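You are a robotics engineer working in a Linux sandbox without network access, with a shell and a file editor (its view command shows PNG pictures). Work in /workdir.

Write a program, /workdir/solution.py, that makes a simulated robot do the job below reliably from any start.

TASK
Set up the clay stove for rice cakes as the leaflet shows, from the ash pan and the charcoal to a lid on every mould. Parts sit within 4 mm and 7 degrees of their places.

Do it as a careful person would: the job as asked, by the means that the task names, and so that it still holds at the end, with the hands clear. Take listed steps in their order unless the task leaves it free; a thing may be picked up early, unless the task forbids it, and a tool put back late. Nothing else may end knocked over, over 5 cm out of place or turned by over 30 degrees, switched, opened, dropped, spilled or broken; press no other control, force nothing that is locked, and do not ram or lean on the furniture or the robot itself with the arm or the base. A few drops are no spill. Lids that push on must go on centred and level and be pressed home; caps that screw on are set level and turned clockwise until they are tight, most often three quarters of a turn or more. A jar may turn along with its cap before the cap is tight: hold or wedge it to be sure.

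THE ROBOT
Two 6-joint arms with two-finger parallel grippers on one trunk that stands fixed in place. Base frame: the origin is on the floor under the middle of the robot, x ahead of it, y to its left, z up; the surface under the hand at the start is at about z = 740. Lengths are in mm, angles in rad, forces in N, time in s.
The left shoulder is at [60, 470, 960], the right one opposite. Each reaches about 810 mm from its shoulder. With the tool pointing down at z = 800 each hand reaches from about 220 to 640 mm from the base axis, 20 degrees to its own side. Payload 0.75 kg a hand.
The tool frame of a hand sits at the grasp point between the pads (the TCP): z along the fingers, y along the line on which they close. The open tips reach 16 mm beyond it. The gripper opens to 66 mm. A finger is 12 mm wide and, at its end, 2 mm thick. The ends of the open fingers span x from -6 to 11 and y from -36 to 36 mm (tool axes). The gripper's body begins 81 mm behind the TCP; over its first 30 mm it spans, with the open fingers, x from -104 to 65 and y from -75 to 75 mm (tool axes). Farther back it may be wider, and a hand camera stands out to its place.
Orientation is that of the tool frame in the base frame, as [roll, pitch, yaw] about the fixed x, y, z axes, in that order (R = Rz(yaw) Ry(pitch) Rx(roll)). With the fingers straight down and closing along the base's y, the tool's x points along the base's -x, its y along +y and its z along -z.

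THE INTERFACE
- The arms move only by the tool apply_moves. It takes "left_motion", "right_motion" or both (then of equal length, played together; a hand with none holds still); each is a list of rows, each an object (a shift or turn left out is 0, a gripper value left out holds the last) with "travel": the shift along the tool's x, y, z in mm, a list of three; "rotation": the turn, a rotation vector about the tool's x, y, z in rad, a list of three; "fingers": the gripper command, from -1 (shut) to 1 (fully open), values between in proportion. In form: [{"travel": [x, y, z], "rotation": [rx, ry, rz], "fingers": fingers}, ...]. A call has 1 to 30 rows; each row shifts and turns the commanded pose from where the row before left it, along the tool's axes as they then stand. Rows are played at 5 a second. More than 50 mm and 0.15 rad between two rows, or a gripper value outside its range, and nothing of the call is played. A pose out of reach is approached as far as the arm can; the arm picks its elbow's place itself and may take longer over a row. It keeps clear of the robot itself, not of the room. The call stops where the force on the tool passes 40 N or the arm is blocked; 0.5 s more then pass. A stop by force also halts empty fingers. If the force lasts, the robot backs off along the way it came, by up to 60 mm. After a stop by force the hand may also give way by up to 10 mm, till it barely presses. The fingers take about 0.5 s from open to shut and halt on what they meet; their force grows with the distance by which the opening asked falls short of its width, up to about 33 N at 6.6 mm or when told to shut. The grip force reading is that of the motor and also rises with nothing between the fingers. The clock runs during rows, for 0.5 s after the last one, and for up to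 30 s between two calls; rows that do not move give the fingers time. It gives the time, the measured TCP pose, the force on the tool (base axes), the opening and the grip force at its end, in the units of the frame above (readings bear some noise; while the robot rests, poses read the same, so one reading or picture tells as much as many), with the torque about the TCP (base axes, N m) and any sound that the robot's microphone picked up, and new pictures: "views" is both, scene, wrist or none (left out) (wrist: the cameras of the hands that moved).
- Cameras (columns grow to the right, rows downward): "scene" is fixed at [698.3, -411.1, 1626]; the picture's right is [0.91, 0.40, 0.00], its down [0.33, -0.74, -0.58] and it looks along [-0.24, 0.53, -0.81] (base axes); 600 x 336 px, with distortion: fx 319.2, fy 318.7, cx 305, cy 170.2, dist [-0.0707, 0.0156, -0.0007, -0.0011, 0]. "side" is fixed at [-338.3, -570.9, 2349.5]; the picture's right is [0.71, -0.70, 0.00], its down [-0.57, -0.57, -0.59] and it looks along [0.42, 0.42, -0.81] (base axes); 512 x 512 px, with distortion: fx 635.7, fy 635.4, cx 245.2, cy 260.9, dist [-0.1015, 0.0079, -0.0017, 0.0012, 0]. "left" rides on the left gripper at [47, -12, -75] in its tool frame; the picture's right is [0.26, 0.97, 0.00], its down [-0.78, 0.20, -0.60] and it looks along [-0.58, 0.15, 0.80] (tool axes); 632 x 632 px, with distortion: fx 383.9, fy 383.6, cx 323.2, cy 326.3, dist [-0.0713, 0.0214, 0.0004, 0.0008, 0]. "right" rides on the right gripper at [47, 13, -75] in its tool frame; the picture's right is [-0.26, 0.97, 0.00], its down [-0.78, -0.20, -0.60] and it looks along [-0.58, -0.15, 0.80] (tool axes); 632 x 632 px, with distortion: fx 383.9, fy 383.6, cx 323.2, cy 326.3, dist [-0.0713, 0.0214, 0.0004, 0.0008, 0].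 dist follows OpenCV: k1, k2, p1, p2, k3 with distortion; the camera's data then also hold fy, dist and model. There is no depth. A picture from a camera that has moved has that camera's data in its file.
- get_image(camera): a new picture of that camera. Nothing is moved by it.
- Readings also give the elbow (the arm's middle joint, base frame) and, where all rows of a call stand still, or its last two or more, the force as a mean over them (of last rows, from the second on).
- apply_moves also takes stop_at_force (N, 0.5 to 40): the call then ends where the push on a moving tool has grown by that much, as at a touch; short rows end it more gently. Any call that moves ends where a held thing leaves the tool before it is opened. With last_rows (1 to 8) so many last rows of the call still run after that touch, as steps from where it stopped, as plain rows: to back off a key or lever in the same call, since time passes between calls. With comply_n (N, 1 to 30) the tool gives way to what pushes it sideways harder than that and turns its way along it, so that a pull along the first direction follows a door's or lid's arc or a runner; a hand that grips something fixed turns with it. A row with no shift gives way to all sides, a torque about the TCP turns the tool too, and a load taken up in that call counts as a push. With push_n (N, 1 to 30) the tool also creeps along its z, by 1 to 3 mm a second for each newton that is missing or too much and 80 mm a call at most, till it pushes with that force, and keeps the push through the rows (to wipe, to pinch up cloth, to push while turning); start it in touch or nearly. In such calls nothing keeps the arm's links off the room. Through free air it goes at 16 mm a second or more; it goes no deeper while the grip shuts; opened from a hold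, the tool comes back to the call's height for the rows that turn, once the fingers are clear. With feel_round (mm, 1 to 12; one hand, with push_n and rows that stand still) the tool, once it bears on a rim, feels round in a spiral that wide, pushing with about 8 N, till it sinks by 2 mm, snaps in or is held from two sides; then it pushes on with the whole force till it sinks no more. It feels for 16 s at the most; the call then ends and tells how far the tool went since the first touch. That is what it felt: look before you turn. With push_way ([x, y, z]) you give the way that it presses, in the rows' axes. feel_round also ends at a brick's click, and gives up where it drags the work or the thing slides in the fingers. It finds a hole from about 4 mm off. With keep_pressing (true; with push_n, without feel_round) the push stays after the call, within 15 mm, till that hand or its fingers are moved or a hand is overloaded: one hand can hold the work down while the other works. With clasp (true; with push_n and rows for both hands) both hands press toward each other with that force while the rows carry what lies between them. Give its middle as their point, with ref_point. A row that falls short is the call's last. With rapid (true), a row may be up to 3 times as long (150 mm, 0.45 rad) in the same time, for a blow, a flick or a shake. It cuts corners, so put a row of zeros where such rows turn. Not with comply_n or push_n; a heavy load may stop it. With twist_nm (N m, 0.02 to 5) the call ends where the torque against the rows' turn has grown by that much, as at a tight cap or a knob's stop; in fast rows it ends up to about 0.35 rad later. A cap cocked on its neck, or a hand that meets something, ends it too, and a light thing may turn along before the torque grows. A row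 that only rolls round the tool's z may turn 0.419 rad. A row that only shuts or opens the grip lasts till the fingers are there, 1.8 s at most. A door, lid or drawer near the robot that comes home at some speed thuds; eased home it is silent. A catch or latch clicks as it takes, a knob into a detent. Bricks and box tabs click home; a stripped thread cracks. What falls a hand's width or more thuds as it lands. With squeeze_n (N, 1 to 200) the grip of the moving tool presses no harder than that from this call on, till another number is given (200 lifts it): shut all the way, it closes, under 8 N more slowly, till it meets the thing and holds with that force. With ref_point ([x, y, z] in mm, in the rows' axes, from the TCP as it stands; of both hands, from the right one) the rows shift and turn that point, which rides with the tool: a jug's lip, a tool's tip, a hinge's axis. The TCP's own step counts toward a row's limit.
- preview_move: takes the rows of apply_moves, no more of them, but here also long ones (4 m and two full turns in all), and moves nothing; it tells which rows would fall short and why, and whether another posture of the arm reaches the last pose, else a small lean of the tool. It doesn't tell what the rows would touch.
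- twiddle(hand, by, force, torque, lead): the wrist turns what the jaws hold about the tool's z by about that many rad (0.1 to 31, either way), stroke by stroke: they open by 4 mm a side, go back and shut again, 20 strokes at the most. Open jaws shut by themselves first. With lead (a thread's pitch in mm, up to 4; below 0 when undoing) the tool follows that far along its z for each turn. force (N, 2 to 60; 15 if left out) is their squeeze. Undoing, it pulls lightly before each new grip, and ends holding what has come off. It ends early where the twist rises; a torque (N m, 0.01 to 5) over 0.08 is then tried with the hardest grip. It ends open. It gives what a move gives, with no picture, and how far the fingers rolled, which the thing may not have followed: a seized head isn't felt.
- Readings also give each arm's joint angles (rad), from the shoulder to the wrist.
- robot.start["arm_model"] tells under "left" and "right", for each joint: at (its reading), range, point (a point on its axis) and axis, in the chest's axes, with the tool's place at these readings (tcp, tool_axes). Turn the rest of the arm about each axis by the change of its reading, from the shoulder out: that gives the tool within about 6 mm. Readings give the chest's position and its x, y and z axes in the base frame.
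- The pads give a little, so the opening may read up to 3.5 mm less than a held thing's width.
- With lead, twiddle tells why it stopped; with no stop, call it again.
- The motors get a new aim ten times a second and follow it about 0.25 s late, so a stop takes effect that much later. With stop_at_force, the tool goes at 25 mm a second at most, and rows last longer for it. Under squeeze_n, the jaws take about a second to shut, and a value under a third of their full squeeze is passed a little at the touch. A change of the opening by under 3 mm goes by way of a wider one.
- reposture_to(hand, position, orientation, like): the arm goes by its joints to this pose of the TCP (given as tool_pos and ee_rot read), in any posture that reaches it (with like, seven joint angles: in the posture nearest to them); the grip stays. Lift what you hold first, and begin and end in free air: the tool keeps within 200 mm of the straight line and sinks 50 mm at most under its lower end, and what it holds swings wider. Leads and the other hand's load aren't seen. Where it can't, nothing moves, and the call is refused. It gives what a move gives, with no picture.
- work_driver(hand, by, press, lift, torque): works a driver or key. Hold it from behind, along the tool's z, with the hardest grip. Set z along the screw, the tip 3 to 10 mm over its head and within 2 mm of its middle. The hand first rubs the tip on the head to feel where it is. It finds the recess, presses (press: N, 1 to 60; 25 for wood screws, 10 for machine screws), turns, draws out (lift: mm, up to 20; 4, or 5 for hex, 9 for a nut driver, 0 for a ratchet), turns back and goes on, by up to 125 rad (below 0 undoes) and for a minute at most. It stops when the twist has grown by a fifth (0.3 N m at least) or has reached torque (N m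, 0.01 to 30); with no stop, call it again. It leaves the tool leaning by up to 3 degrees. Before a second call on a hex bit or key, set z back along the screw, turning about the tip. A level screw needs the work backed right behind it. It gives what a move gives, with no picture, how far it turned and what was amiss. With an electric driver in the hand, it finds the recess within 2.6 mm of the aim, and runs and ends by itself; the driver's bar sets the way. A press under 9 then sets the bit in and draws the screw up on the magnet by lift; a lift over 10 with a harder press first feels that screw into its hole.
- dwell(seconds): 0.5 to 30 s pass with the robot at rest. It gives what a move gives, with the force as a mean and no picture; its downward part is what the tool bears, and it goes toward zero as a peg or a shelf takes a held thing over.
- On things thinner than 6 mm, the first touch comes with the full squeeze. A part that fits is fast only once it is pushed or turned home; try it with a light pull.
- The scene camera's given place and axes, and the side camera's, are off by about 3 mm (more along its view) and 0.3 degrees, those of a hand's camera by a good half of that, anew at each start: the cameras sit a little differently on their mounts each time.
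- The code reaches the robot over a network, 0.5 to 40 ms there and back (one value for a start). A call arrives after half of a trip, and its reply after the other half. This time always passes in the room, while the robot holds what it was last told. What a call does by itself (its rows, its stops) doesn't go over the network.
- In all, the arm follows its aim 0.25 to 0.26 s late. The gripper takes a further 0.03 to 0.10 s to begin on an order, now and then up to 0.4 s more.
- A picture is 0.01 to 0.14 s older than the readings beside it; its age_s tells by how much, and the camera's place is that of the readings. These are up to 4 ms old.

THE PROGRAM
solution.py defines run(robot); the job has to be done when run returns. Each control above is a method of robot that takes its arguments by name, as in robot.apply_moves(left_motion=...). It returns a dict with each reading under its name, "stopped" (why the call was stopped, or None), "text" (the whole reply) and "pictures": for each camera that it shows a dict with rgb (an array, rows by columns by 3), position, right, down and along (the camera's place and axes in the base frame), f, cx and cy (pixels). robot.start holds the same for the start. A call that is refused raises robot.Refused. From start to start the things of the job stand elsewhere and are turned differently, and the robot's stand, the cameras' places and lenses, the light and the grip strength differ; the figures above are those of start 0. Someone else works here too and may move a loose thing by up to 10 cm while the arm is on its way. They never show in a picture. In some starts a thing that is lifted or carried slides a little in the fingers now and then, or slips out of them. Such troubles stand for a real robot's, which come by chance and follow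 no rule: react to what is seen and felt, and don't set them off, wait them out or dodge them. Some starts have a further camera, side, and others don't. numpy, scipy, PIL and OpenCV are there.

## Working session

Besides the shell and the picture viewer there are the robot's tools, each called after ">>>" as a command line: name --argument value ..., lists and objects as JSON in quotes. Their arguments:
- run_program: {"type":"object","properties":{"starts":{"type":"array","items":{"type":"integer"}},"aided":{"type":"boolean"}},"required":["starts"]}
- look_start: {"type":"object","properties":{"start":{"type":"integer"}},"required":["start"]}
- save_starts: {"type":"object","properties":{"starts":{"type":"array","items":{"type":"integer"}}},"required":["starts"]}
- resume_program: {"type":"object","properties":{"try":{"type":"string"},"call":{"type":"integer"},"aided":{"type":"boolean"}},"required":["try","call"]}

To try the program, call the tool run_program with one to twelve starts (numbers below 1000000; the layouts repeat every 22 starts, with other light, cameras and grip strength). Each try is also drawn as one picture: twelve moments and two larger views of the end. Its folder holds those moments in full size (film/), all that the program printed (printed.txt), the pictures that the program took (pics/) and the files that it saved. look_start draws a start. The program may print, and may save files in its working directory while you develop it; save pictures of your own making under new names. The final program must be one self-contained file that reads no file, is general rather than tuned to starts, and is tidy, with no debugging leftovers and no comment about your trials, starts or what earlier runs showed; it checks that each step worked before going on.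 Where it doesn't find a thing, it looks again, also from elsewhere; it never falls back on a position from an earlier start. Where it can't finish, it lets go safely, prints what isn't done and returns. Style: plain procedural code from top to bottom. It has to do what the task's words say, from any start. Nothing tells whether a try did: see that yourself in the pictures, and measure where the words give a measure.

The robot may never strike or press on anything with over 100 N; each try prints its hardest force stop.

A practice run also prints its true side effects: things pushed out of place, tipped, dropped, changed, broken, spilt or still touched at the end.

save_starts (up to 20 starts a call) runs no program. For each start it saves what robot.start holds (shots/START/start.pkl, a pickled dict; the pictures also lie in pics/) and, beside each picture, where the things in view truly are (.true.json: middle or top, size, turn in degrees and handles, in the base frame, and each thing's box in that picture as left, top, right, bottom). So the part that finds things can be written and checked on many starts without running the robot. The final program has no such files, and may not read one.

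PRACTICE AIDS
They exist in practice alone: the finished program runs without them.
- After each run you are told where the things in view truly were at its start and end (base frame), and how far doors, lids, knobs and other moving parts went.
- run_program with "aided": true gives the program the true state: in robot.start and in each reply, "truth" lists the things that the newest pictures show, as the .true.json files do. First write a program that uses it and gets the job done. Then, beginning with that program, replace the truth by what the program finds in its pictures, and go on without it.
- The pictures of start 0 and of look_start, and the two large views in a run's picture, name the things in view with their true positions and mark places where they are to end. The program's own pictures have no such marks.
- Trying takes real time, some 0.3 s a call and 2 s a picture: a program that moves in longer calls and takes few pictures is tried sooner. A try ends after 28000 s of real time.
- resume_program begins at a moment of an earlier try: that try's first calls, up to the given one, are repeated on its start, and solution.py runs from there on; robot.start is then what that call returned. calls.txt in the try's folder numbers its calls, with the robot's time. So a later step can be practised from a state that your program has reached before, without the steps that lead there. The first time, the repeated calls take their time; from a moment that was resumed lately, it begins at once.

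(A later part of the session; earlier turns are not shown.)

```bash
cd /workdir; for r in 161 162 163 164; do grep "INJECT\|!!" runs/036_start$r/dev.txt | grep -v "left the tool" | cut -c1-200; echo; done
```

```text
18 !! the stove is not where it was seen
35 !! the stove is not where it was seen
51 !! the stove is not where it was seen
67 !! the stove is not where it was seen
83 !! the stove is not where it was seen
99 !! the stove is not where it was seen
116 !! the stove is not where it was seen
173 INJECTED drop of mould wanted 96 [('plate', [8, -11, 117], 0), ('mould', [8, -11, 121], 0), ('mould', [0, -98, 134], 0)]
249 INJECTED drop of mould wanted 99 [('plate', [9, -11, 117], 0), ('mould', [9, -11, 121], 0), ('mould', [-25, -69, 121], 0), ('mould', [42, -68, 121], 0), ('mould', [-26, 48, 121], 0), ('mould', [-6
365 !! no loose mould was found
365 !! GAVE UP mould [('plate', [8, -11, 117], 0), ('mould', [8, -11, 121], 0), ('mould', [-26, -69, 121], 0), ('mould', [-27, 48, 121], 0), ('mould', [-61, -11, 121], 0), ('mould', [69, -113, 133], 7
376 INJECTED drop of lid wanted 71 [('plate', [8, -11, 117], 0), ('mould', [8, -11, 121], 0), ('mould', [-26, -69, 121], 0), ('lid', [-49, 22, 150], 0), ('mould', [-27, 48, 121], 0), ('mould', [-61, -
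433 INJECTED drop of lid wanted 106 [('plate', [8, -11, 117], 0), ('mould', [8, -11, 121], 0), ('lid', [-48, -105, 146], 26), ('lid', [7, -11, 144], 0), ('mould', [-27, 48, 121], 0), ('mould', [-61, -
485 INJECTED drop of lid wanted 104 [('plate', [8, -11, 117], 0), ('mould', [8, -11, 121], 0), ('mould', [-26, -69, 121], 0), ('lid', [7, -11, 144], 0), ('mould', [-27, 48, 121], 0), ('mould', [-61, -
544 INJECTED drop of lid wanted 63 [('plate', [8, -11, 117], 0), ('mould', [8, -11, 121], 0), ('mould', [-26, -69, 121], 0), ('lid', [7, -11, 144], 0), ('mould', [42, -69, 121], 0), ('mould', [-27, 48
576 !! Not done: 1 mould, 1 lid

46 INJECTED drop of mould wanted 25 [('mould', [-22, -12, 134], 0)]
72 INJECTED drop of mould wanted 124 [('mould', [-13, -165, 11], 180)]
106 INJECTED drop of mould wanted 130 [('mould', [104, -195, 11], 180), ('mould', [-12, -165, 11], 180)]
169 INJECTED drop of mould wanted 46 [('mould', [103, -193, 11], 180), ('mould', [-13, -163, 11], 180), ('mould', [-36, -53, 126], 14)]
180 !! the mould has swung in the fingers
201 !! the overturned mould is not where it was seen
228 !! the overturned mould is not where it was seen
235 !! the mould is not where it was seen
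240 !! the mould is not where it was seen
244 !! the overturned mould is not where it was seen
251 !! the mould is not where it was seen
256 !! the mould is not where it was seen
261 !! the mould is not where it was seen
282 INJECTED drop of mould wanted 99 [('mould', [-18, -102, 134], 0)]
298 !! GAVE UP mould [('mould', [-17, -101, 134], 0)]
306 INJECTED drop of lid wanted 149 [('lid', [-137, -79, 17], 130), ('mould', [-17, -101, 134], 0)]
312 !! the lid is not where it was seen
322 !! the lid is not where it was seen
423 INJECTED drop of lid wanted 95 [('lid', [-132, -78, 17], 130), ('mould', [-5, -110, 134], 0), ('lid', [-36, -59, 137], 14)]
506 !! Not done: 1 mould, 1 lid

19 !! the stove is not where it was seen
34 !! the plate slipped out of the fingers
49 !! the stove is not where it was seen
77 !! the stove is not where it was seen
121 INJECTED drop of mould wanted 62 [('mould', [-61, -22, 134], 0)]
152 INJECTED drop of mould wanted 38 [('mould', [-62, -3, 126], 21)]
161 !! the fingers missed the mould
169 !! the fingers landed on the mould
205 INJECTED drop of mould wanted 105 [('mould', [-62, -168, 11], 180)]
233 INJECTED drop of mould wanted 118 [('mould', [-62, -168, 11], 180), ('mould', [-30, -61, 126], 15)]
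246 !! the mould has swung in the fingers
322 INJECTED drop of mould wanted 101 [('mould', [-63, -168, 11], 180)]
369 !! the overturned mould is not where it was seen
373 !! the mould is not where it was seen
377 !! the overturned mould is not where it was seen
387 INJECTED drop of mould wanted 133 [('mould', [-295, -34, 18], 40)]
394 !! the mould is not where it was seen
444 INJECTED drop of lid wanted 136 []
472 INJECTED drop of lid wanted 74 [('lid', [-67, -5, 148], 18)]
483 !! the lid has swung in the fingers
572 INJECTED drop of lid wanted 84 [('lid', [271, -292, 31], 76)]
643 !! no arm can bring the lid to its place
646 !! no arm can bring the lid to its place
658 !! no arm can bring the lid to its place
669 !! no arm can bring the lid to its place
680 !! no arm can bring the lid to its place
691 !! no arm can bring the lid to its place
694 !! no arm can bring the lid to its place
707 !! no arm can bring the lid to its place
720 !! no arm can bring the lid to its place
733 !! no arm can bring the lid to its place
733 !! GAVE UP lid [('lid', [271, -292, 31], 76)]
738 !! Not done: 1 lid

18 !! the stove is not where it was seen
103 INJECTED drop of mould wanted 89 [('plate', [-13, 0, 117], 0), ('mould', [21, -59, 121], 0), ('mould', [62, -53, 140], 25)]
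142 INJECTED drop of mould wanted 118 [('plate', [-13, -1, 117], 0), ('mould', [19, -60, 121], 0), ('mould', [54, -2, 121], 0)]
242 !! no arm can bring the mould to its place
246 !! no arm can bring the mould to its place
251 !! no arm can bring the mould to its place
254 !! no arm can bring the mould to its place
258 !! no arm can bring the mould to its place
263 !! no arm can bring the mould to its place
268 !! no arm can bring the mould to its place
272 !! the mould is not where it was seen
277 !! the mould is not where it was seen
282 !! the mould is not where it was seen
282 !! GAVE UP mould [('plate', [-13, 1, 117], 0), ('mould', [19, -58, 121], 0), ('mould', [-81, 1, 121], 0), ('mould', [54, 0, 121], 0), ('mould', [-12, 1, 121], 0), ('mould', [22, 61, 121], 0)]
294 INJECTED drop of lid wanted 121 [('plate', [-13, 1, 117], 0), ('mould', [18, -58, 121], 0), ('mould', [-81, 1, 121], 0), ('mould', [53, 0, 121], 0), ('mould', [-13, 1, 121], 0), ('mould', [22, 61,
306 !! the lid has swung in the fingers
358 INJECTED drop of lid wanted 139 [('plate', [-13, 1, 117], 0), ('mould', [19, -58, 121], 0), ('lid', [19, -58, 144], 0), ('mould', [-81, 1, 121], 0), ('mould', [53, 0, 121], 0), ('mould', [-13, 1, 
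394 INJECTED drop of lid wanted 88 [('plate', [-14, 1, 117], 0), ('mould', [19, -58, 121], 0), ('lid', [20, -58, 144], 0), ('mould', [-81, 1, 121], 0), ('lid', [54, 0, 144], 0), ('mould', [53, 0, 121]
402 !! the fingers missed the lid
409 !! the fingers missed the lid
417 !! the fingers missed the lid
425 !! the fingers missed the lid
432 !! the fingers missed the lid
439 !! the fingers missed the lid
447 !! the fingers missed the lid
454 !! the fingers missed the lid
461 !! the fingers missed the lid
461 !! GAVE UP lid [('plate', [-14, 1, 117], 0), ('mould', [19, -58, 121], 0), ('lid', [20, -58, 144], 0), ('mould', [-81, 1, 121], 0), ('lid', [54, 0, 144], 0), ('mould', [53, 0, 121], 0), ('mould', 
469 !! the fingers missed the lid
476 !! the fingers missed the lid
484 !! the fingers missed the lid
495 !! the fingers missed the lid
503 !! the fingers missed the lid
511 !! the fingers missed the lid
518 !! the fingers missed the lid
525 !! the fingers missed the lid
532 !! the fingers missed the lid
539 !! the fingers missed the lid
539 !! GAVE UP lid [('plate', [-14, 1, 117], 0), ('mould', [19, -58, 121], 0), ('lid', [20, -58, 144], 0), ('mould', [-81, 1, 121], 0), ('lid', [54, 0, 144], 0), ('mould', [53, 0, 121], 0), ('mould', 
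548 !! the fingers missed the lid
555 !! the fingers missed the lid
562 !! the fingers missed the lid
569 !! the fingers missed the lid
578 !! the fingers missed the lid
585 !! the fingers missed the lid
593 !! the fingers missed the lid
604 !! the fingers missed the lid
613 !! the fingers missed the lid
622 !! the fingers missed the lid
622 !! GAVE UP lid [('plate', [-14, 1, 117], 0), ('mould', [19, -58, 121], 0), ('lid', [20, -58, 144], 0), ('mould', [-81, 1, 121], 0), ('lid', [54, 0, 144], 0), ('mould', [53, 0, 121], 0), ('mould', 
627 !! Not done: 1 mould, 4 lid
```

```bash
cd /workdir && ls && ls tmp | head -100 && wc -l src/*.py && ls -d */ && ls runs 2>/dev/null | tail
```

```text
__pycache__
build.sh
final.sh
pics
runs
shots
solution.py
src
start0
tmp
M.pkl
a.txt
acc.py
b2.py
b3.py
base.py
basketcmp.py
bundle.py
calls.py
chk.py
col2.py
collect.py
colstat.pkl
colstat.py
crop.py
e1.py
e100.py
e101.py
e102.py
e110.py
e111.py
e112.py
e113.py
e120.py
e121.py
e122.py
e123.py
e2.py
e3.py
e4.py
e5.py
e70.py
e71.py
e80.py
e81.py
e82.py
e90.py
e91.py
ed.py
exp.py
exp_drop.py
exp_mode.py
exp_mode_drops.py
exp_mode_lean.py
exp_mode_over.py
fake.py
fakeall.out
fakeall.sh
fakeall2.out
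fakelib.py
feas.py
geo.py
groups.py
heldcmp.py
kin.py
lag.py
lag_test.py
lay.py
ld.py
lf.py
lm.py
m.png
m2.png
memmon.sh
mont.py
mv.py
off.py
ov
ov.py
ov_crops.py
over.pkl
panV.pkl
plate_views.pkl
prof
prog.py
prog_r.py
pv.py
res.py
resume.pkl
rl.py
rp.py
rs.py
rx.py
slips.py
solution_025.py
solution_031.py
src_015
src_016
src_017
src_018
src_021
src_025
src_030
src_033
src_c2
st.py
stuck0.pkl
stuck1.pkl
stuck10.pkl
stuck11.pkl
    48 src/dev.py
    20 src/devlog.py
   349 src/p1_motion.py
   769 src/p2_vision.py
   262 src/p3_plan.py
   595 src/p4_work.py
   271 src/p5_main.py
  2314 total
__pycache__/
pics/
runs/
shots/
src/
start0/
tmp/
034_start155
034_start156
035_start157
035_start158
035_start159
035_start160
036_start161
036_start162
036_start163
036_start164
```

```bash
cd /workdir && cat src/p5_main.py && cat tmp/exp_mode.py
```

```text
# ---------------------------------------------------------------- the job

def list_seats():
    """The places to fill, in the leaflet's order. Each lies on the stove or on the part in another."""
    def seat(kind, under, pose, entry, play=0.0):
        return Record(kind=kind, under=under, pose=pose, entry=entry, play=play, part=None, searches=0)

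    plate = seat('plate', None, frame(LEVEL['plate'] * UP), 15)
    moulds = [seat('mould', plate, frame(hole + (LEVEL['mould'] - LEVEL['plate']) * UP), 16, 0.8) for hole in HOLES]
    lids = [seat('lid', mould, frame((LEVEL['lid'] - LEVEL['mould']) * UP), 10, 1.5) for mould in moulds]
    return [seat('pan', None, PAN_HOME, 0), seat('basket', None, frame(LEVEL['basket'] * UP), 13), plate] + moulds + lids


def seat_pose(job, seat):
    return upright(place(seat.under.part if seat.under else stove_of(job))) @ seat.pose


def astray(job, point):
    """How far a point is, sideways, from where the nearest mould stands when all is centred."""
    return min(((point - hole) * [1, 1, 0] for hole in carried(upright(stove_of(job).pose), HOLES)), key=norm)


def aim_at(job, seat):
    """The seat's pose, moved within its play so as to make up for the parts below."""
    pose = seat_pose(job, seat)
    off = astray(job, pose[:3, 3])
    return shifted(pose, -off * min(0.6, seat.play / (norm(off) + 1e-9)))


def misfit(job, thing, seat):
    """How far the part is from its seat, as a share of the 4 mm and 7 degrees allowed.

    The plate is judged at its holes, as their places depend on its turn. The doorway guides the pan,
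    so its depth counts most.
    """
    off = inv(seat_pose(job, seat)) @ place(thing)
    turn = 0 if is_round(thing.kind) else wrap(bearing(off[:3, 0]), np.pi)
    shift = norm(off[:3, 3] * ([0.4, 0.8, 0.4] if thing.kind == 'pan' else [1, 1, 0.7])) + 67 * abs(turn) * (thing.kind == 'plate')
    if seat.under:
        shift = max(shift, norm(astray(job, spot(thing))))
    log('  sits', thing.kind, np.round(off[:3, 3], 1), 'astray %.1f' % norm(astray(job, spot(thing))), 'lean', round(lean_of(off) / DEG, 1), 'turn', round(turn / DEG, 1), job, next((a for a in job.arms if a.view and a.view.time == thing.seen), None), thing)
    return max(shift / 4, max(abs(turn), lean_of(off)) / (7 * DEG))


def claim(job, seat, allowed):
    """Gives the seat to a part that was seen to sit in it, if there is one."""
    for thing in parts(job, seat.kind):
        if thing.base and thing.seen and not thing.seated and not thing.misses and misfit(job, thing, seat) < allowed:
            seat.part, thing.seated = thing, True
            return True
    return False


def plan_relay(job, thing, target, tilts, drop):
    """A plan that brings a part to a spot from which an arm can take it on to the target, or None."""
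    ways, options = fetches(job, thing), []
    if not ways:
        return None
    shoulders = easiest(ways)[1].arm.shoulder, nearer_arm(job, target).shoulder
    spots = free_spots(job, thing.kind, lambda point: sum(norm(point - shoulder) ** 4 for shoulder in shoulders), thing)
    for pose in [on_table(target @ pan_drawn(135))] * (thing.kind == 'pan') + spots:
        first, moved = len(options) < 4 and plan_move(job, ways, pose), imagined(thing.kind, pose)
        then = supposing(job, thing, moved)
        onward = first and plan_move(then, ways_to_take(then, moved, tilts, False), target, drop)
        options += [(first[0] + 2 * onward[0], first[1])] if onward else []
    return easiest(options)


def plan_unblocking(job, thing):
    """A plan that moves the nearest small part that can be moved away from this one, or None."""
    others = [other for other in parts(job, 'mould') + parts(job, 'lid') if other is not thing and not other.base]
    for other in sorted(others, key=lambda other: norm(spot(other) - spot(thing))):
        best = norm(spot(other) - spot(thing)) < 200 and plan_clearing(job, other, lambda pose: norm(pose[:3, 3] - spot(thing)) > 220)
        if best:
            return best
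    return None


def nearer_arm(job, pose):
    return min(job.arms, key=lambda arm: norm(arm.shoulder - pose[:3, 3]))


def choose(job, loose, target, tilts, drop):
    """A plan that brings one of the loose parts toward the target, and whether it leads right there.

    If none does, a part is first moved on the table. Only where that fails too are the margins round the hand cut.
    """
    loose = sorted(loose, key=lambda thing: norm(spot(thing) - nearer_arm(job, target).shoulder) - 1000 * (spot(thing)[2] > TABLE + 5))
    planners = (lambda thing: plan_move(job, ways_to_take(job, thing, tilts, False), target, drop),
                lambda thing: plan_relay(job, thing, target, tilts, drop), lambda thing: plan_unblocking(job, thing))
    for daring in (0, 4, 9):
        for arm in job.arms:
            arm.daring = daring
        for planner in planners:
            best = next(filter(None, map(planner, loose)), None)
            if best:
                return best[1], planner is planners[0]
    for thing in loose:
        thing.misses = 1
    raise Trouble(f'no arm can bring the {loose[0].kind} to its place')


def tipping_pose(target, heading):
    return pinch(target[:3, 3] + 30 * UP, heading, 65 * DEG)


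def best_tipping(job, arm, kind, hold, target, leaving):
    """The easiest heading at which the arm can hold a part over the target with the hand tilted far forward."""
    rings, poses = rings_besides(job, leaving), [(tipping_pose(target, heading), heading) for heading in ROUND]
    return easiest((effort(arm, [pose, backed_off(pose, 60)], OPEN, rings), heading) for pose, heading in poses)


def turn_up(job, thing):
    """Takes an overturned part with the hand tilted back, tilts the hand forward and lets the part tip onto its base."""
    spots = free_spots(job, 'basket', lambda point: norm(point - spot(thing)), thing)
    ends = [(best_tipping(job, nearer_arm(job, pose), None, None, pose, thing), pose) for pose in spots]
    best = easiest((end[0] + 0.04 * norm(pose[:3, 3] - spot(thing)), pose) for end, pose in ends if end)
    if not best:
        raise Trouble(f'there is no room to turn the {thing.kind} up')
    plan, direct = choose(job, [thing], best[1], [-40 * DEG], best_tipping)
    if not direct:
        return shift_part(job, plan)
    arm, end = plan.arm, tipping_pose(plan.target, plan.turn)
    take(job, plan)
    go(job, arm, shifted(end, 30 * UP))
    check_hold(arm)
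    move(job, arm, line(tool(arm), end, 10), touching=True)
    log('  tip', np.round(miss(arm, end), 1))
    note_fall(job, arm)
    grip(job, arm, OPEN)
    step_back(job, arm, 60)


def try_to_fill(job, seat, allowed):
    take_stock(job)
    if claim(job, seat, allowed):
        return
    if all(thing.seated for thing in akin(job, seat.kind)):
        survey(job, [seat.kind])
    if all(thing.seated for thing in akin(job, seat.kind)):
        seat.searches += 1
        raise Trouble(f'no loose {seat.kind} was found')
    if all(thing.seated for thing in parts(job, seat.kind)):
        return turn_up(job, next(thing for thing in akin(job, seat.kind) if not thing.seated))
    if seat.kind == 'pan' and not any(thing.base for thing in job.things):
        make_way_for_pan(job)
    tilts, drop = (TILTS[3:7], pan_way) if seat.kind == 'pan' else (TILTS[:6], best_drop)
    plan, direct = choose(job, [thing for thing in parts(job, seat.kind) if not thing.seated], seat_pose(job, seat), tilts, drop)
    if not direct:
        return shift_part(job, plan)
    if seat.kind == 'pan' and not plan.thing.base:
        check_doorway(job, plan)
    take(job, plan)
    thing = (slide_in if seat.kind == 'pan' else set_in)(job, plan, seat)
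    thing.misses = int(not thing.seen)
    take_stock(job)
    claim(job, seat, allowed)


def attempt(job, step, *details):
    """Does a step, after clearing up what the one before left undone. Tells whether it went through."""
    try:
        if job.troubled:
            recover(job)
        job.troubled = False
        step(job, *details)
    except (Trouble, job.robot.Refused) as trouble:
        print(trouble)
        job.troubled = True
    return not job.troubled


def fill(job, seat):
    """Works at a seat until a part is seen to sit in it, asking less of it at each try."""
    job.kind = seat.kind
    for allowed in np.linspace(0.42 if seat.kind == 'plate' else 0.7, 0.9, 10):
        if not seat.part and seat.searches < 2:
            attempt(job, try_to_fill, seat, allowed)
    note_covers(job)
    return bool(seat.part)


def note_covers(job):
    """Marks the seated parts that others hide."""
    for seat in job.seats:
        above = [other for other in job.seats if other.under is seat or (seat.kind, other.kind) == ('basket', 'plate')]
        if seat.part:
            seat.part.covered = bool(above) and all(other.part for other in above)


def inspect(job, kind):
    """Looks afresh at the seated parts of a kind, and frees the seats of those that do not sit well."""
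    seats = [seat for seat in job.seats if seat.kind == kind and seat.part and not seat.part.covered]
    for seat in seats:
        seat.part.seen = None
        loosen(job, seat.part, 2, 1.5 * DEG)
    for distance in (230, 280, 200):
        unseen = [seat.part for seat in seats if not seat.part.seen]
        if unseen and kind == 'pan':
            look_for(job, unseen[0], distance)
        elif unseen:
            look_at(job, np.mean([spot(thing) for thing in unseen], 0), distance)
    for seat in seats:
        if not seat.part.seen or misfit(job, seat.part, seat) > 0.9:
            print(f'a {kind} does not sit well')
            seat.part.seated, seat.part.misses, seat.part = False, int(not seat.part.seen), None
    note_covers(job)


def find_parts(job):
    survey(job, COUNT)
    if not parts(job, 'stove'):
        raise Trouble('the stove was not found')
    job.stove_home = spot(stove_of(job)).copy()
    for arm in job.arms:
        arm.leaflet = job.stove_home[:2] + [150, 15]
    for thing in [thing for thing in job.things if leaflet_gap(job.arms[0], spot(thing)[None]) < 0]:
        forget(job, thing)
    survey(job, COUNT)
    job.field = cv2.convexHull(np.float32([spot(thing) + RADIUS[thing.kind] * way(a) for thing in job.things for a in ROUND])[:, :2].copy())
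    find_doorway(job)
    job.stove_goal = stove_goal(job)


def set_up(job):
    """Fills the seats kind by kind and inspects them, and at last inspects the pan once more."""
    for kind in ('pan', 'basket', 'plate', 'mould', 'lid', 'pan'):
        seats = [seat for seat in job.seats if seat.kind == kind]
        for _ in range(3):
            if not all(seat.part or fill(job, seat) for seat in seats):
                return
            if kind not in ('basket', 'plate'):
                attempt(job, inspect, kind)
            if all(seat.part for seat in seats):
                break
        else:
            return


def withdraw(job):
    for arm in job.arms:
        go(job, arm, PARKED[arm.name])
        arm.parked = True


def run(robot):
    job = Record(robot=robot, arms=[new_arm('left'), new_arm('right')], things=[], seats=list_seats(), kind=None,
                 troubled=False, last_turn=0.0, pulls=0, refusals=0, doubt=np.diag(np.tile(ERROR_SPREAD, 2) ** 2))
    note(job, robot.start)
    for arm in job.arms:
        arm.command = ideal_joints(arm, read_pose(job, arm))
        take_view(job, arm)
    if any(attempt(job, find_parts) for _ in range(3)):
        set_up(job)
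    finish(job)


def finish(job):
    """Takes the hands clear and tells what is not done. A part that cannot be set down is let go low over what is below."""
    if not any(attempt(job, withdraw) for _ in range(3)):
        for arm in job.arms:
            if arm.held:
                rows = [{'travel': (read_pose(job, arm)[:3, :3].T @ [0, 0, -10]).tolist()}] * 30
                note(job, job.robot.apply_moves(**{arm.name + '_motion': rows}, stop_at_force=12))
                arm.command, arm.held = ideal_joints(arm, read_pose(job, arm)), None
            grip(job, arm, OPEN)
            lift_clear(job, arm)
    undone = [seat.kind for seat in job.seats if not seat.part]
    print('Not done: ' + ', '.join(f'{undone.count(kind)} {kind}' for kind in COUNT if kind in undone) if undone else 'The stove is set up.')
exec(open('/workdir/tmp/exp_drop.py').read())
def set_up(job):
    rng = np.random.default_rng(int(abs(job.robot.start['left_tool_pos'][0] * 10 + job.robot.start['right_tool_pos'][1] * 1000)))
    _drop.at = None
    if not fill(job, job.seats[2]): return
    job.seats[0].part = job.seats[1].part = Record(covered=True)
    for seat in job.seats[3:]:
        if seat.under and not seat.under.part: continue
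        if job.reply['clock'] > 1500: break
        _drop.at = rng.uniform(20, 150) if rng.random() < 0.7 else None
        seat.searches = 1
        if not fill(job, seat): print('GAVE UP', seat.kind, _odd(job))
```

```bash
cd /workdir && cat src/p2_vision.py | head -420
```

```text
# ---------------------------------------------------------------- shapes

# Picture layers in which edges are sought: redness, paleness and blackness.
CLAY, LIGHT, BLACK = range(3)
FAR, ALL, NEAR = -1, 0, 1


def arc(layer, radius, height, inside=1, side=ALL, centre=(0, 0), count=48):
    """Edge points on a circle, as rows of place, direction, facing and layer.

    The layer is higher to the left of the direction. A point shows where it faces the camera.
    """
    out = np.array([way(a) for a in (np.arange(count) + 0.5) * 2 * np.pi / count])
    facing = out * side if side else np.tile(UP, (count, 1))
    return np.c_[radius * out + [*centre, height], inside * np.cross(UP, out), facing, np.full(count, layer)]


def bar(layer, start, end, count, facing=UP):
    places = np.linspace(start, end, count)
    direction = (places[-1] - places[0]) / norm(places[-1] - places[0])
    return np.c_[places, np.tile([*direction, *facing, layer], (count, 1))]


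def both_sides(edge, axis):
    flip = np.where(np.arange(3) == axis, -1, 1)
    return np.r_[edge, edge * np.r_[flip, -flip, flip, 1]]


def clear_of_lugs(edge):
    return edge[np.abs(edge[:, 1]) > 21]


def hole_arcs(layer, radius, height, side):
    return np.vstack([arc(layer, radius, height, -1, side, hole[:2], 20) for hole in HOLES])


def outline(*edges):
    """Edges in one table, with their number in a last column."""
    return np.vstack([np.c_[edge, np.full(len(edge), i)] for i, edge in enumerate(edges)])


def block(xs, ys, zs):
    return np.array([(x, y, z) for x in xs for y in ys for z in zs], float)


def drum(x, y, radius, heights):
    return np.array([radius * way(a) + [x, y, z] for z in heights for a in np.arange(24) * np.pi / 12])


# Each part is described from the middle of its underside. The stove's opening faces -y, its
# notches and the plate's lugs lie on x, and the pan's handle points along -y.
HOLES = [np.zeros(3)] + [67.8 * way((30 + 60 * i) * DEG) for i in range(6)]
NOTCHES = both_sides(both_sides(bar(CLAY, (116, 18, 120.6), (124, 18, 120.6), 5), 0), 1)
JAMBS = both_sides(bar(CLAY, (36.5, -105.4, 33), (36.5, -105.4, 11), 14, (0, -1, 0)), 0)
LINTEL = arc(CLAY, 111, 34.5, 1, NEAR, count=144)[101:115]
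PAN_ENDS = [bar(LIGHT, (-28, 74.2, 20.8), (28, 74.2, 20.8), 12), bar(LIGHT, (30, -37.9, 31.5), (-30, -37.9, 31.5), 12),
            both_sides(bar(CLAY, (6.8, -73, 23), (6.8, -48, 23), 7, (-1, 0, 0)), 0),
            both_sides(bar(CLAY, (6.3, -73, 9), (6.3, -48, 9), 7, (1, 0, 0)), 0),
            bar(CLAY, (-4, -77.4, 10.5), (4, -77.4, 10.5), 5, (0, -1, 0))]
BASKET_TOP = [arc(LIGHT, 52.7, 32, -1), arc(LIGHT, 8.6, 56.5, count=16)]
EDGES = {
    'stove': outline(clear_of_lugs(arc(CLAY, 126.7, 119.4, 1, FAR, count=120)),
                     clear_of_lugs(arc(CLAY, 114.6, 120.8, -1, NEAR, count=96)),
                     clear_of_lugs(arc(CLAY, 114.1, 111.9, -1, FAR, count=96)),
                     arc(CLAY, 122.5, 82.5, -1, NEAR, count=72), arc(CLAY, 124.8, 95.2, 1, NEAR, count=72),
                     arc(CLAY, 108.6, 0, 1, NEAR), NOTCHES, JAMBS, LINTEL),
    'pan': outline(both_sides(bar(LIGHT, (32, 70, 23), (32, -30, 23), 18), 0), *PAN_ENDS),
    'basket': outline(arc(BLACK, 53.6, 0, 1, NEAR), arc(LIGHT, 54.8, 32.2, 1, NEAR), *BASKET_TOP),
    'plate': outline(clear_of_lugs(arc(CLAY, 111.7, 10.6, 1, FAR, count=64)),
                     clear_of_lugs(arc(CLAY, 111.5, 0.4, 1, NEAR, count=64)),
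                     hole_arcs(CLAY, 24.2, 10.6, NEAR), hole_arcs(CLAY, 24.4, 0.9, FAR),
                     both_sides(both_sides(bar(CLAY, (125, 14.8, 10.7), (114, 14.8, 10.7), 5, (0, -1, 0)), 0), 1),
                     both_sides(both_sides(bar(CLAY, (125, 14.3, 0.5), (114, 14.3, 0.5), 5, (0, 1, 0)), 0), 1)),
    'mould': outline(arc(CLAY, 24.4, 22.5, -1, NEAR), arc(CLAY, 28.7, 22, 1, FAR), arc(CLAY, 28.3, 13.5, 1, NEAR)),
    'lid': outline(arc(CLAY, 28.9, 8.6, 1, FAR), arc(CLAY, 28.9, 6, 1, NEAR)),
}
EDGES_AT_STOVE = {
    'pan': outline(both_sides(bar(CLAY, (35.1, 74, 23.6), (35.1, 20, 23.6), 14), 0),
                   bar(CLAY, (-30, 77, 22.3), (30, 77, 22.3), 14),
                   both_sides(bar(CLAY, (41.6, -38, 30), (41.6, -38, 8), 7, (0, -1, 0)), 0), *PAN_ENDS),
    'basket': outline(arc(LIGHT, 54.8, 32.2), *BASKET_TOP),
    'plate': outline(hole_arcs(LIGHT, 24.15, 10.9, NEAR), hole_arcs(LIGHT, 24.35, 11, FAR)),
    'lid': outline(arc(LIGHT, 28.9, 9)),
}

# Upright rings that fill each part: middle x and y, inner and outer radius, bottom and top.
SOLIDS = {
    'stove': [(0, 0, 0, 107, 0, 8), (0, 0, 0, 109.5, 8, 45), (0, 0, 88, 114, 45, 62), (0, 0, 96, 120, 62, 82),
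              (0, 0, 101, 123, 82, 110), (0, 0, 115, 125.5, 110, 118)],
    'pan': [(0, 45, 0, 46, 0, 23), (0, -8, 0, 48, 0, 30), (0, -60, 0, 16, 0, 23)],
    'basket': [(0, 0, 0, 55, 0, 32), (0, 0, 0, 9, 32, 56)],
    'plate': [(0, 0, 0, 111.5, 0, 10.5), (113, 0, 0, 17, 0, 10.5), (-113, 0, 0, 17, 0, 10.5)],
    'mould': [(0, 0, 0, 28, 12.5, 22.5), (0, 0, 0, 21, 0, 12.5)],
    'lid': [(0, 0, 0, 29, 6, 9), (0, 0, 0, 21, 0, 13), (0, 0, 0, 9, 13, 34)],
    'overturned mould': [(0, 0, 0, 28.5, 0, 10), (0, 0, 0, 23, 10, 22.5)],
    'overturned lid': [(0, 0, 0, 29, 0, 46)],
    'all lids': [(0, 0, 0, 96, 118, 140), (0, 0, 0, 76, 140, 161)],
}

# A mould that has fallen may lie base up, and a lid on its rim and knob. Such a part is described from the
# table below the middle of its rim, the lid's knob toward x. These convex pieces make up its outline.
OVERTURNED = {
    'overturned mould': [drum(0, 0, 28.6, (0.3, 10)), np.r_[drum(0, 0, 22, (10, 18)), drum(0, 0, 19.5, [21.5])]],
    'overturned lid': [carried(frame(23.3 * UP, rot_y(130 * DEG)), piece - 7.5 * UP) for piece in (
        drum(0, 0, 21.8, (0, 6)), np.r_[drum(0, 0, 29.1, (6, 9)), drum(0, 0, 12, [15.5])], drum(0, 0, 6.5, (14, 26)), drum(0, 0, 9, (24, 33.5)))],
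}

# Convex pieces that cover each part.
HULLS = {kind: [drum(x, y, outer, heights) for x, y, _, outer, *heights in SOLIDS[kind]] for kind in SOLIDS}
HULLS['pan'] = [block((-35, 0, 35), (-10, 20, 50, 77), (0, 22)), block((-42, -20, 20, 42), (-39, -36), (0, 32)),
                block((-35, 35), (-36, -10), (23,)), block((-6, 6), (-78, -60, -39), (8, 23))]
HULLS.update(OVERTURNED)
RADIUS = {'stove': 126.5, 'pan': 80.0, 'basket': 55.0, 'plate': 127.0, 'mould': 28.0, 'lid': 29.0} | dict.fromkeys(OVERTURNED, 29.0)
MASS = {'stove': 0.0, 'pan': 0.15, 'basket': 0.2, 'plate': 0.6, 'mould': 0.03, 'lid': 0.03} | dict.fromkeys(OVERTURNED, 0.03)
COUNT = {'stove': 1, 'plate': 1, 'basket': 1, 'pan': 1, 'mould': 7, 'lid': 7}

# The middle of the pads' working ends, in the tool's frame.
PAD = np.array([3.0, 0.0, 11.0])


def sort_of(kind):
    """The kind of a part once it stands upright."""
    return kind.split()[-1]


def finger_edges(opening):
    half = opening / 2
    return outline(both_sides(bar(BLACK, (-3.2, half + 0.4, 10.9), (-18.5, half + 4.6, -31.3), 14), 1),
                   both_sides(bar(BLACK, (13.1, half + 11.8, -8.7), (8.5, half + 3.6, 12.5), 12), 1),
                   both_sides(bar(BLACK, (5.0, half, 15.6), (0.8, half, 15.6), 6), 1))


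def finger_corners(opening, side):
    corners = np.array([(-2, -0.3, 16), (8.3, -0.3, 16), (8.3, 2.7, 16), (14, 13, -10), (-11, 2.2, -10),
                        (-23, 5.4, -43), (-29, 7, -58), (25, 5, -43), (23, 26, -40), (-40, 45, -55), (-45, 90, -62)])
    return (corners + [0, opening / 2, 0]) * [1, side, 1]


def solids_of(things):
    """The upright rings that fill these parts. Those of a part that leans are the taller for it."""
    rings = []
    for thing in things:
        pose = place(thing)
        for x, y, inner, outer, low, high in SOLIDS[thing.kind]:
            ends = carried(pose, [(x, y, low), (x, y, high)])
            sway = max(outer * norm(pose[:2, 2]) - 2, 0)
            rings.append([*ends[0, :2], inner, outer, ends[:, 2].min() - sway, ends[:, 2].max() + sway])
    return np.array(rings).reshape(-1, 6)


def hidden_by(rings, points, eye):
    """Which points the rings hide from the eye."""
    run = (eye - points)[:, None]
    rise = np.copysign(np.maximum(np.abs(run[..., 2]), 1), run[..., 2])
    low, high = np.sort([(rings[:, i] - points[:, 2:]) / rise for i in (4, 5)], 0)
    low, high = np.maximum(low, np.minimum(1.5 / np.abs(rise), 0.04)), np.minimum(high, 1)
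    start, run = points[:, None, :2] - rings[:, :2], run[..., :2]
    closest = np.clip(-(start * run).sum(2) / ((run * run).sum(2) + 1e-9), low, high)
    near, first, last = (norm(start + run * share[..., None], axis=2) for share in (closest, low, high))
    return ((high > low) & (near < rings[:, 3] + 0.7) & (np.maximum(first, last) > rings[:, 2])).any(1)


# ---------------------------------------------------------------- pictures

def project(view, points):
    lens = view.lens
    depth = np.maximum(points[..., 2], 1)
    x, y = points[..., 0] / depth, points[..., 1] / depth
    k1, k2, p1, p2 = lens['dist'][:4]
    r2 = np.minimum(x * x + y * y, 3)
    gain = 1 + k1 * r2 + k2 * r2 * r2
    return np.stack([lens['f'] * (x * gain + 2 * p1 * x * y + p2 * (r2 + 2 * x * x)) + lens['cx'],
                     lens['fy'] * (y * gain + p1 * (r2 + 2 * y * y) + 2 * p2 * x * y) + lens['cy']], -1)


def sample(image, pixels):
    pixels = pixels.astype(np.float32)
    return cv2.remap(image, pixels[..., 0], pixels[..., 1], cv2.INTER_LINEAR)


def shadow(view, points):
    """The pixels that a convex thing covers, given its points in the camera's frame."""
    hull = cv2.convexHull(np.clip(project(view, points), -3000, 3000).astype(np.int32))
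    return cv2.fillConvexPoly(np.zeros_like(view.free), hull, 1)


def blank_out(view, pixels):
    view.free &= 1 - cv2.dilate(pixels, cv2.getStructuringElement(cv2.MORPH_ELLIPSE, (9, 9)))


def take_view(job, arm):
    """The hand camera's last picture, white balanced and split into layers."""
    picture = job.reply['pictures'][arm.name]
    rgb = cv2.GaussianBlur(picture['rgb'].astype(np.float32), (0, 0), 0.7)
    pixels = rgb[:len(rgb) * 2 // 3:4, ::4].reshape(-1, 3)
    plain = pixels[(pixels.min(1) > 80) & (pixels.max(1) < 1.6 * pixels.min(1))]
    if len(plain) > 0.1 * len(pixels):
        arm.white = np.median(plain, 0)
    rgb *= 170 / arm.white
    red = rgb[..., 0]
    view = Record(arm=arm, time=job.reply['clock'], lens=picture, rgb=rgb)
    view.layers = np.dstack([red - rgb[..., 2], rgb[..., 1:].mean(2), -np.minimum(red, 110)])
    view.slopes = [cv2.GaussianBlur(cv2.Sobel(view.layers, -1, 1 - i, i, scale=1 / 8), (0, 0), 1.2) for i in (0, 1)]
    view.free = np.pad(np.ones((red.shape[0] - 10, red.shape[1] - 10), np.uint8), 5)
    if arm.mount is None:
        axes = Rotation.from_matrix(np.array([picture['right'], picture['down'], picture['along']]).T)
        arm.mount = inv(read_pose(job, arm)) @ frame(picture['position'], axes.as_matrix())
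    if not arm.mount_known and arm.opening > 60:
        found = fit(view, finger_edges(arm.opening), inv(arm.mount), np.diag([1.5] * 3 + [0.2 * DEG] * 3) ** 2, 3.5)
        if found.support > 0.8:
            arm.mount, arm.mount_known = inv(found.pose), True
    for side in (-1, 1):
        blank_out(view, shadow(view, carried(inv(arm.mount), finger_corners(arm.opening, side))))
    return view


def colours_at(view, points):
    """How much of each colour the picture has at a grid of points in the camera's frame."""
    pixels = project(view, points)
    red, green, blue = np.moveaxis(sample(view.rgb, pixels), 2, 0)
    clay = np.clip(((red - blue) / (red + 15) - 0.25) / 0.2, 0, 1)
    return {'clay': clay, 'bright': clay * np.clip((red - blue - 65) / 40, 0, 1),
            'tan': clay * np.clip((green - 42) / 20, 0, 1), 'black': np.clip((65 - red) / 20, 0, 1) * (1 - clay),
            'pale': clay * np.clip((green / (red + 1) - 0.52) / 0.06, 0, 1),
            'steel': np.clip((blue - red) / (red + 15) / 0.05, 0, 1),
            'free': (sample(view.free, pixels) * (points[..., 2] > 20)).astype(np.float32)}


def camera(arm):
    return tool(arm) @ arm.mount


def in_sight(view, edges, pose):
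    """Which edge points face the camera and fall on the free part of the picture."""
    toward = inv(pose)[:3, 3] - edges[:, :3]
    points = carried(pose, edges[:, :3])
    facing = (toward * edges[:, 6:9]).sum(1) > 0
    return facing & (points[:, 2] > 20) & (sample(view.free, project(view, points)[None])[0] > 0)


def edge_marks(view, edges, pose):
    """Pixels of the edge points, their uphill normals, and how a step of the part moves them."""
    points = carried(pose, edges[:, :3])
    pixels = project(view, points)
    moves = np.stack([(project(view, points + 0.1 * axis) - pixels) / 0.1 for axis in pose[:3, :3].T], 1)
    along = (moves * edges[:, 3:6, None]).sum(1)
    normals = along[:, ::-1] * [1, -1] / (norm(along, axis=1)[:, None] + 1e-9)
    pull = (moves * normals[:, None]).sum(2)
    return pixels, normals, np.c_[pull, np.cross(edges[:, :3], pull)]


def pick_layer(values, edges):
    return values[np.arange(len(edges)), ..., edges[:, 9].astype(int)]


def seek_edges(view, edges, pixels, normals, reach):
    """Distance along each normal to the best edge, and how steep that edge is."""
    steps = np.arange(-np.ceil(reach) - 2, np.ceil(reach) + 3)
    profile = pick_layer(sample(view.layers, pixels[:, None] + steps[:, None] * normals[:, None]), edges)
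    slope = (profile[:, 2:] - profile[:, :-2]) / 2
    before, here, after = slope[:, :-2], slope[:, 1:-1], slope[:, 2:]
    peaks = np.where((here >= before) & (here > after), here, 0)
    best = np.arange(len(edges)), (np.sqrt(np.maximum(peaks, 0)) * np.exp(-(steps[2:-2] / reach) ** 2)).argmax(1)
    fine = (before - after)[best] / np.minimum(2 * (before - 2 * here + after)[best], -1e-6)
    return steps[2:-2][best[1]] + np.clip(fine, -1, 1), peaks[best]


def best_shift(view, edges, pixels, normals, reach):
    """The shift in the picture that lays the edge points on the most edges."""
    steps = np.linspace(-reach, reach, 2 * int(min(reach / 1.5, 14)) + 1)
    shifts = np.stack(np.meshgrid(steps, steps), -1).reshape(-1, 2)
    moved = pixels[:, None] + shifts
    slope = sum(pick_layer(sample(view.slopes[i], moved), edges) * normals[:, i:i + 1] for i in (0, 1))
    return shifts[(np.tanh(slope / 8).mean(0) - 0.08 * (norm(shifts, axis=1) / reach) ** 2).argmax()]


def fit(view, edges, guess, doubt, slack):
    """Fits edges to the picture, from a pose in the camera's frame that may be some mm off.

    Gives the pose, the step that leads there from the guess, the doubt that is left, and the
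    share of the edge points that lie on an edge of the picture.
    """
    groups = np.eye(int(edges[:, 10].max()) + 1)[edges[:, 10].astype(int)]
    pixels, normals, pulls = edge_marks(view, edges, guess)
    scale = view.lens['f'] / np.median(carried(guess, edges[:, :3])[:, 2])
    reach = np.clip(slack * scale, 3, 45)
    offsets = normals @ best_shift(view, edges, pixels, normals, reach)
    prior = np.zeros((6 + groups.shape[1],) * 2)
    prior[:6, :6] = inv(doubt)
    prior[6:, 6:] = np.eye(groups.shape[1]) / (0.3 ** 2 + (0.2 * scale) ** 2)
    step = np.linalg.solve(pulls.T @ pulls / 4 + prior[:6, :6], pulls.T @ offsets / 4)
    close = max(1.2, 0.45 * scale)
    for share in (0.6, 0.4, 0.25, 0.15, 0, 0):
        width = max(reach * share, 2.2 * close)
        pixels, normals, pulls = edge_marks(view, edges, guess @ nudge(step))
        offsets, steepness = seek_edges(view, edges, pixels, normals, width)
        terms, wanted, rest = np.c_[pulls, groups], offsets + pulls @ step, offsets
        for _ in range(3):
            weights = np.clip((steepness - 1.5) / 4, 0, 1) / (1 + (rest / (0.4 * width)) ** 2) ** 2 / (0.25 * width) ** 2
            knowledge = terms.T * weights @ terms + prior
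            solution = np.linalg.solve(knowledge, terms.T * weights @ wanted)
            rest = wanted - terms @ solution
        step = solution[:6]
    on_edge = (steepness > 2.5) & (np.abs(wanted - pulls @ step) < 1.5 * close) & (np.abs(rest) < close)
    return Record(pose=guess @ nudge(step), step=step, doubt=inv(knowledge)[:6, :6], support=on_edge.mean(),
                  surprise=step @ prior[:6, :6] @ step, edges=edges, on_edge=on_edge)


# ---------------------------------------------------------------- the map

# One Kalman filter holds the errors of both arms and six numbers for each part at rest.
# A part that has been put into the stove has its pose relative to the stove.
ON_TABLE = np.array([1, 1, 0.2, 0.15 * DEG, 0.15 * DEG, 1])
ON_ANOTHER = np.array([1, 1, 7, 7 * DEG, 7 * DEG, 1])
IN_HAND = np.array([1.5, 0.7, 1.5, 1.5 * DEG, 3 * DEG, 1.5 * DEG])
ENOUGH_SUPPORT = {'stove': 0.55, 'pan': 0.6, 'basket': 0.5, 'plate': 0.6, 'mould': 0.62, 'lid': 0.62} | dict.fromkeys(OVERTURNED, 0.72)


def place(thing):
    return place(thing.base) @ thing.pose if thing.base else thing.pose


def spot(thing):
    return place(thing)[:3, 3]


def parts(job, kind):
    return [thing for thing in job.things if thing.kind == kind]


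def akin(job, kind):
    return [thing for thing in job.things if sort_of(thing.kind) == sort_of(kind)]


def stove_of(job):
    return parts(job, 'stove')[0]


def slots(job, thing):
    return 2 * ERRORS + 6 * [other is thing for other in job.things].index(True) + np.arange(6)


def arm_slots(job, arm):
    return ERRORS * (arm is job.arms[1]) + np.arange(ERRORS)


def remember(job, kind, pose, spread, base=None, sightings=0):
    thing = Record(kind=kind, mass=MASS[kind], pose=pose, base=base, sightings=sightings, misses=0, seen=None,
                   seated=False, covered=False, lugs=np.zeros(3))
    job.things.append(thing)
    job.doubt = np.pad(job.doubt, (0, 6))
    job.doubt[-6:, -6:] = np.diag(np.square(spread))
    return thing


def forget(job, thing):
    gone = slots(job, thing)
    job.doubt = np.delete(np.delete(job.doubt, gone, 0), gone, 1)
    job.things = [other for other in job.things if other is not thing]


def loosen(job, thing, shift, turn):
    own = slots(job, thing)[[0, 1, 5]]
    job.doubt[own, own] += np.square([shift, shift, turn])


def let_calibration_age(job, arm):
    """The local part of the calibration fades with the way gone since the last look."""
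    gone = step_of(inv(arm.looked_from) @ tool(arm))
    keep = np.exp(-0.05 - norm(gone[:3]) / 200 - norm(gone[3:]))
    local = arm_slots(job, arm)[-6:]
    arm.errors[-6:] *= keep
    job.doubt[local] *= keep
    job.doubt[:, local] *= keep
    job.doubt[local, local] += (1 - keep ** 2) * ERROR_SPREAD[-6:] ** 2
    arm.looked_from = tool(arm)


def error_effects(arm):
    """How each calibration number moves the tool, in its own axes."""
    weight, back = torques(arm, arm.q), inv(tool(arm))
    changes = np.diag(0.01 * ERROR_SPREAD)
    return np.array([step_of(back @ true_pose(arm, arm.q, arm.errors + change, weight)) for change in changes]).T / changes.sum(0)


def silhouette(view, pieces, pose):
    """The edge points round convex pieces at a pose in the camera's frame."""
    flat = [project(view, carried(pose, piece)).astype(np.float32) for piece in pieces]
    rounds = [cv2.convexHull(pixels, clockwise=True, returnPoints=False)[:, 0] for pixels in flat]
    edges = []
    for piece, order in zip(pieces, rounds):
        others = [pixels[around] for pixels, around in zip(flat, rounds) if around is not order]
        sides = zip(piece[order], piece[np.roll(order, -1)])
        edge = np.vstack([bar(CLAY, a, b, int(norm(b - a) / 3.5) + 3, inv(pose)[:3, 3])[1:-1] for a, b in sides])
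        pixels = project(view, carried(pose, edge[:, :3]))
        edges.append(edge[[all(cv2.pointPolygonTest(other, tuple(pixel), True) < -1 for other in others) for pixel in pixels]])
    return outline(*edges)


def edges_at(job, view, kind, pose):
    """The edges that a part shows at this pose, against the table or against the stove."""
    if kind in OVERTURNED:
        return silhouette(view, OVERTURNED[kind], inv(camera(view.arm)) @ pose)
    for stove in parts(job, 'stove') if kind in EDGES_AT_STOVE else ():
        x, y, z = carried(inv(stove.pose), pose[:3, 3])
        if z > 3 and (np.hypot(x, y) < 130 or (kind == 'pan' and abs(x) < 12 and -225 < y < 0)):
            return EDGES_AT_STOVE[kind]
    return EDGES[kind]


def visible_edges(job, view, thing, pose):
    """The part's edge points that the view should show, and the share that they make up."""
    eye, edges = camera(view.arm), edges_at(job, view, thing.kind, pose)
    facing = ((carried(inv(pose), eye[:3, 3]) - edges[:, :3]) * edges[:, 6:9]).sum(1) > 0
    edges = edges[in_sight(view, edges, inv(eye) @ pose)]
    if len(edges):
        others = [other for other in job.things if other.sightings and other is not thing and (other is thing.base or not other.misses)]
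        rings = solids_of(others + [thing] * (thing.kind == 'stove' and thing.sightings > 0))
```

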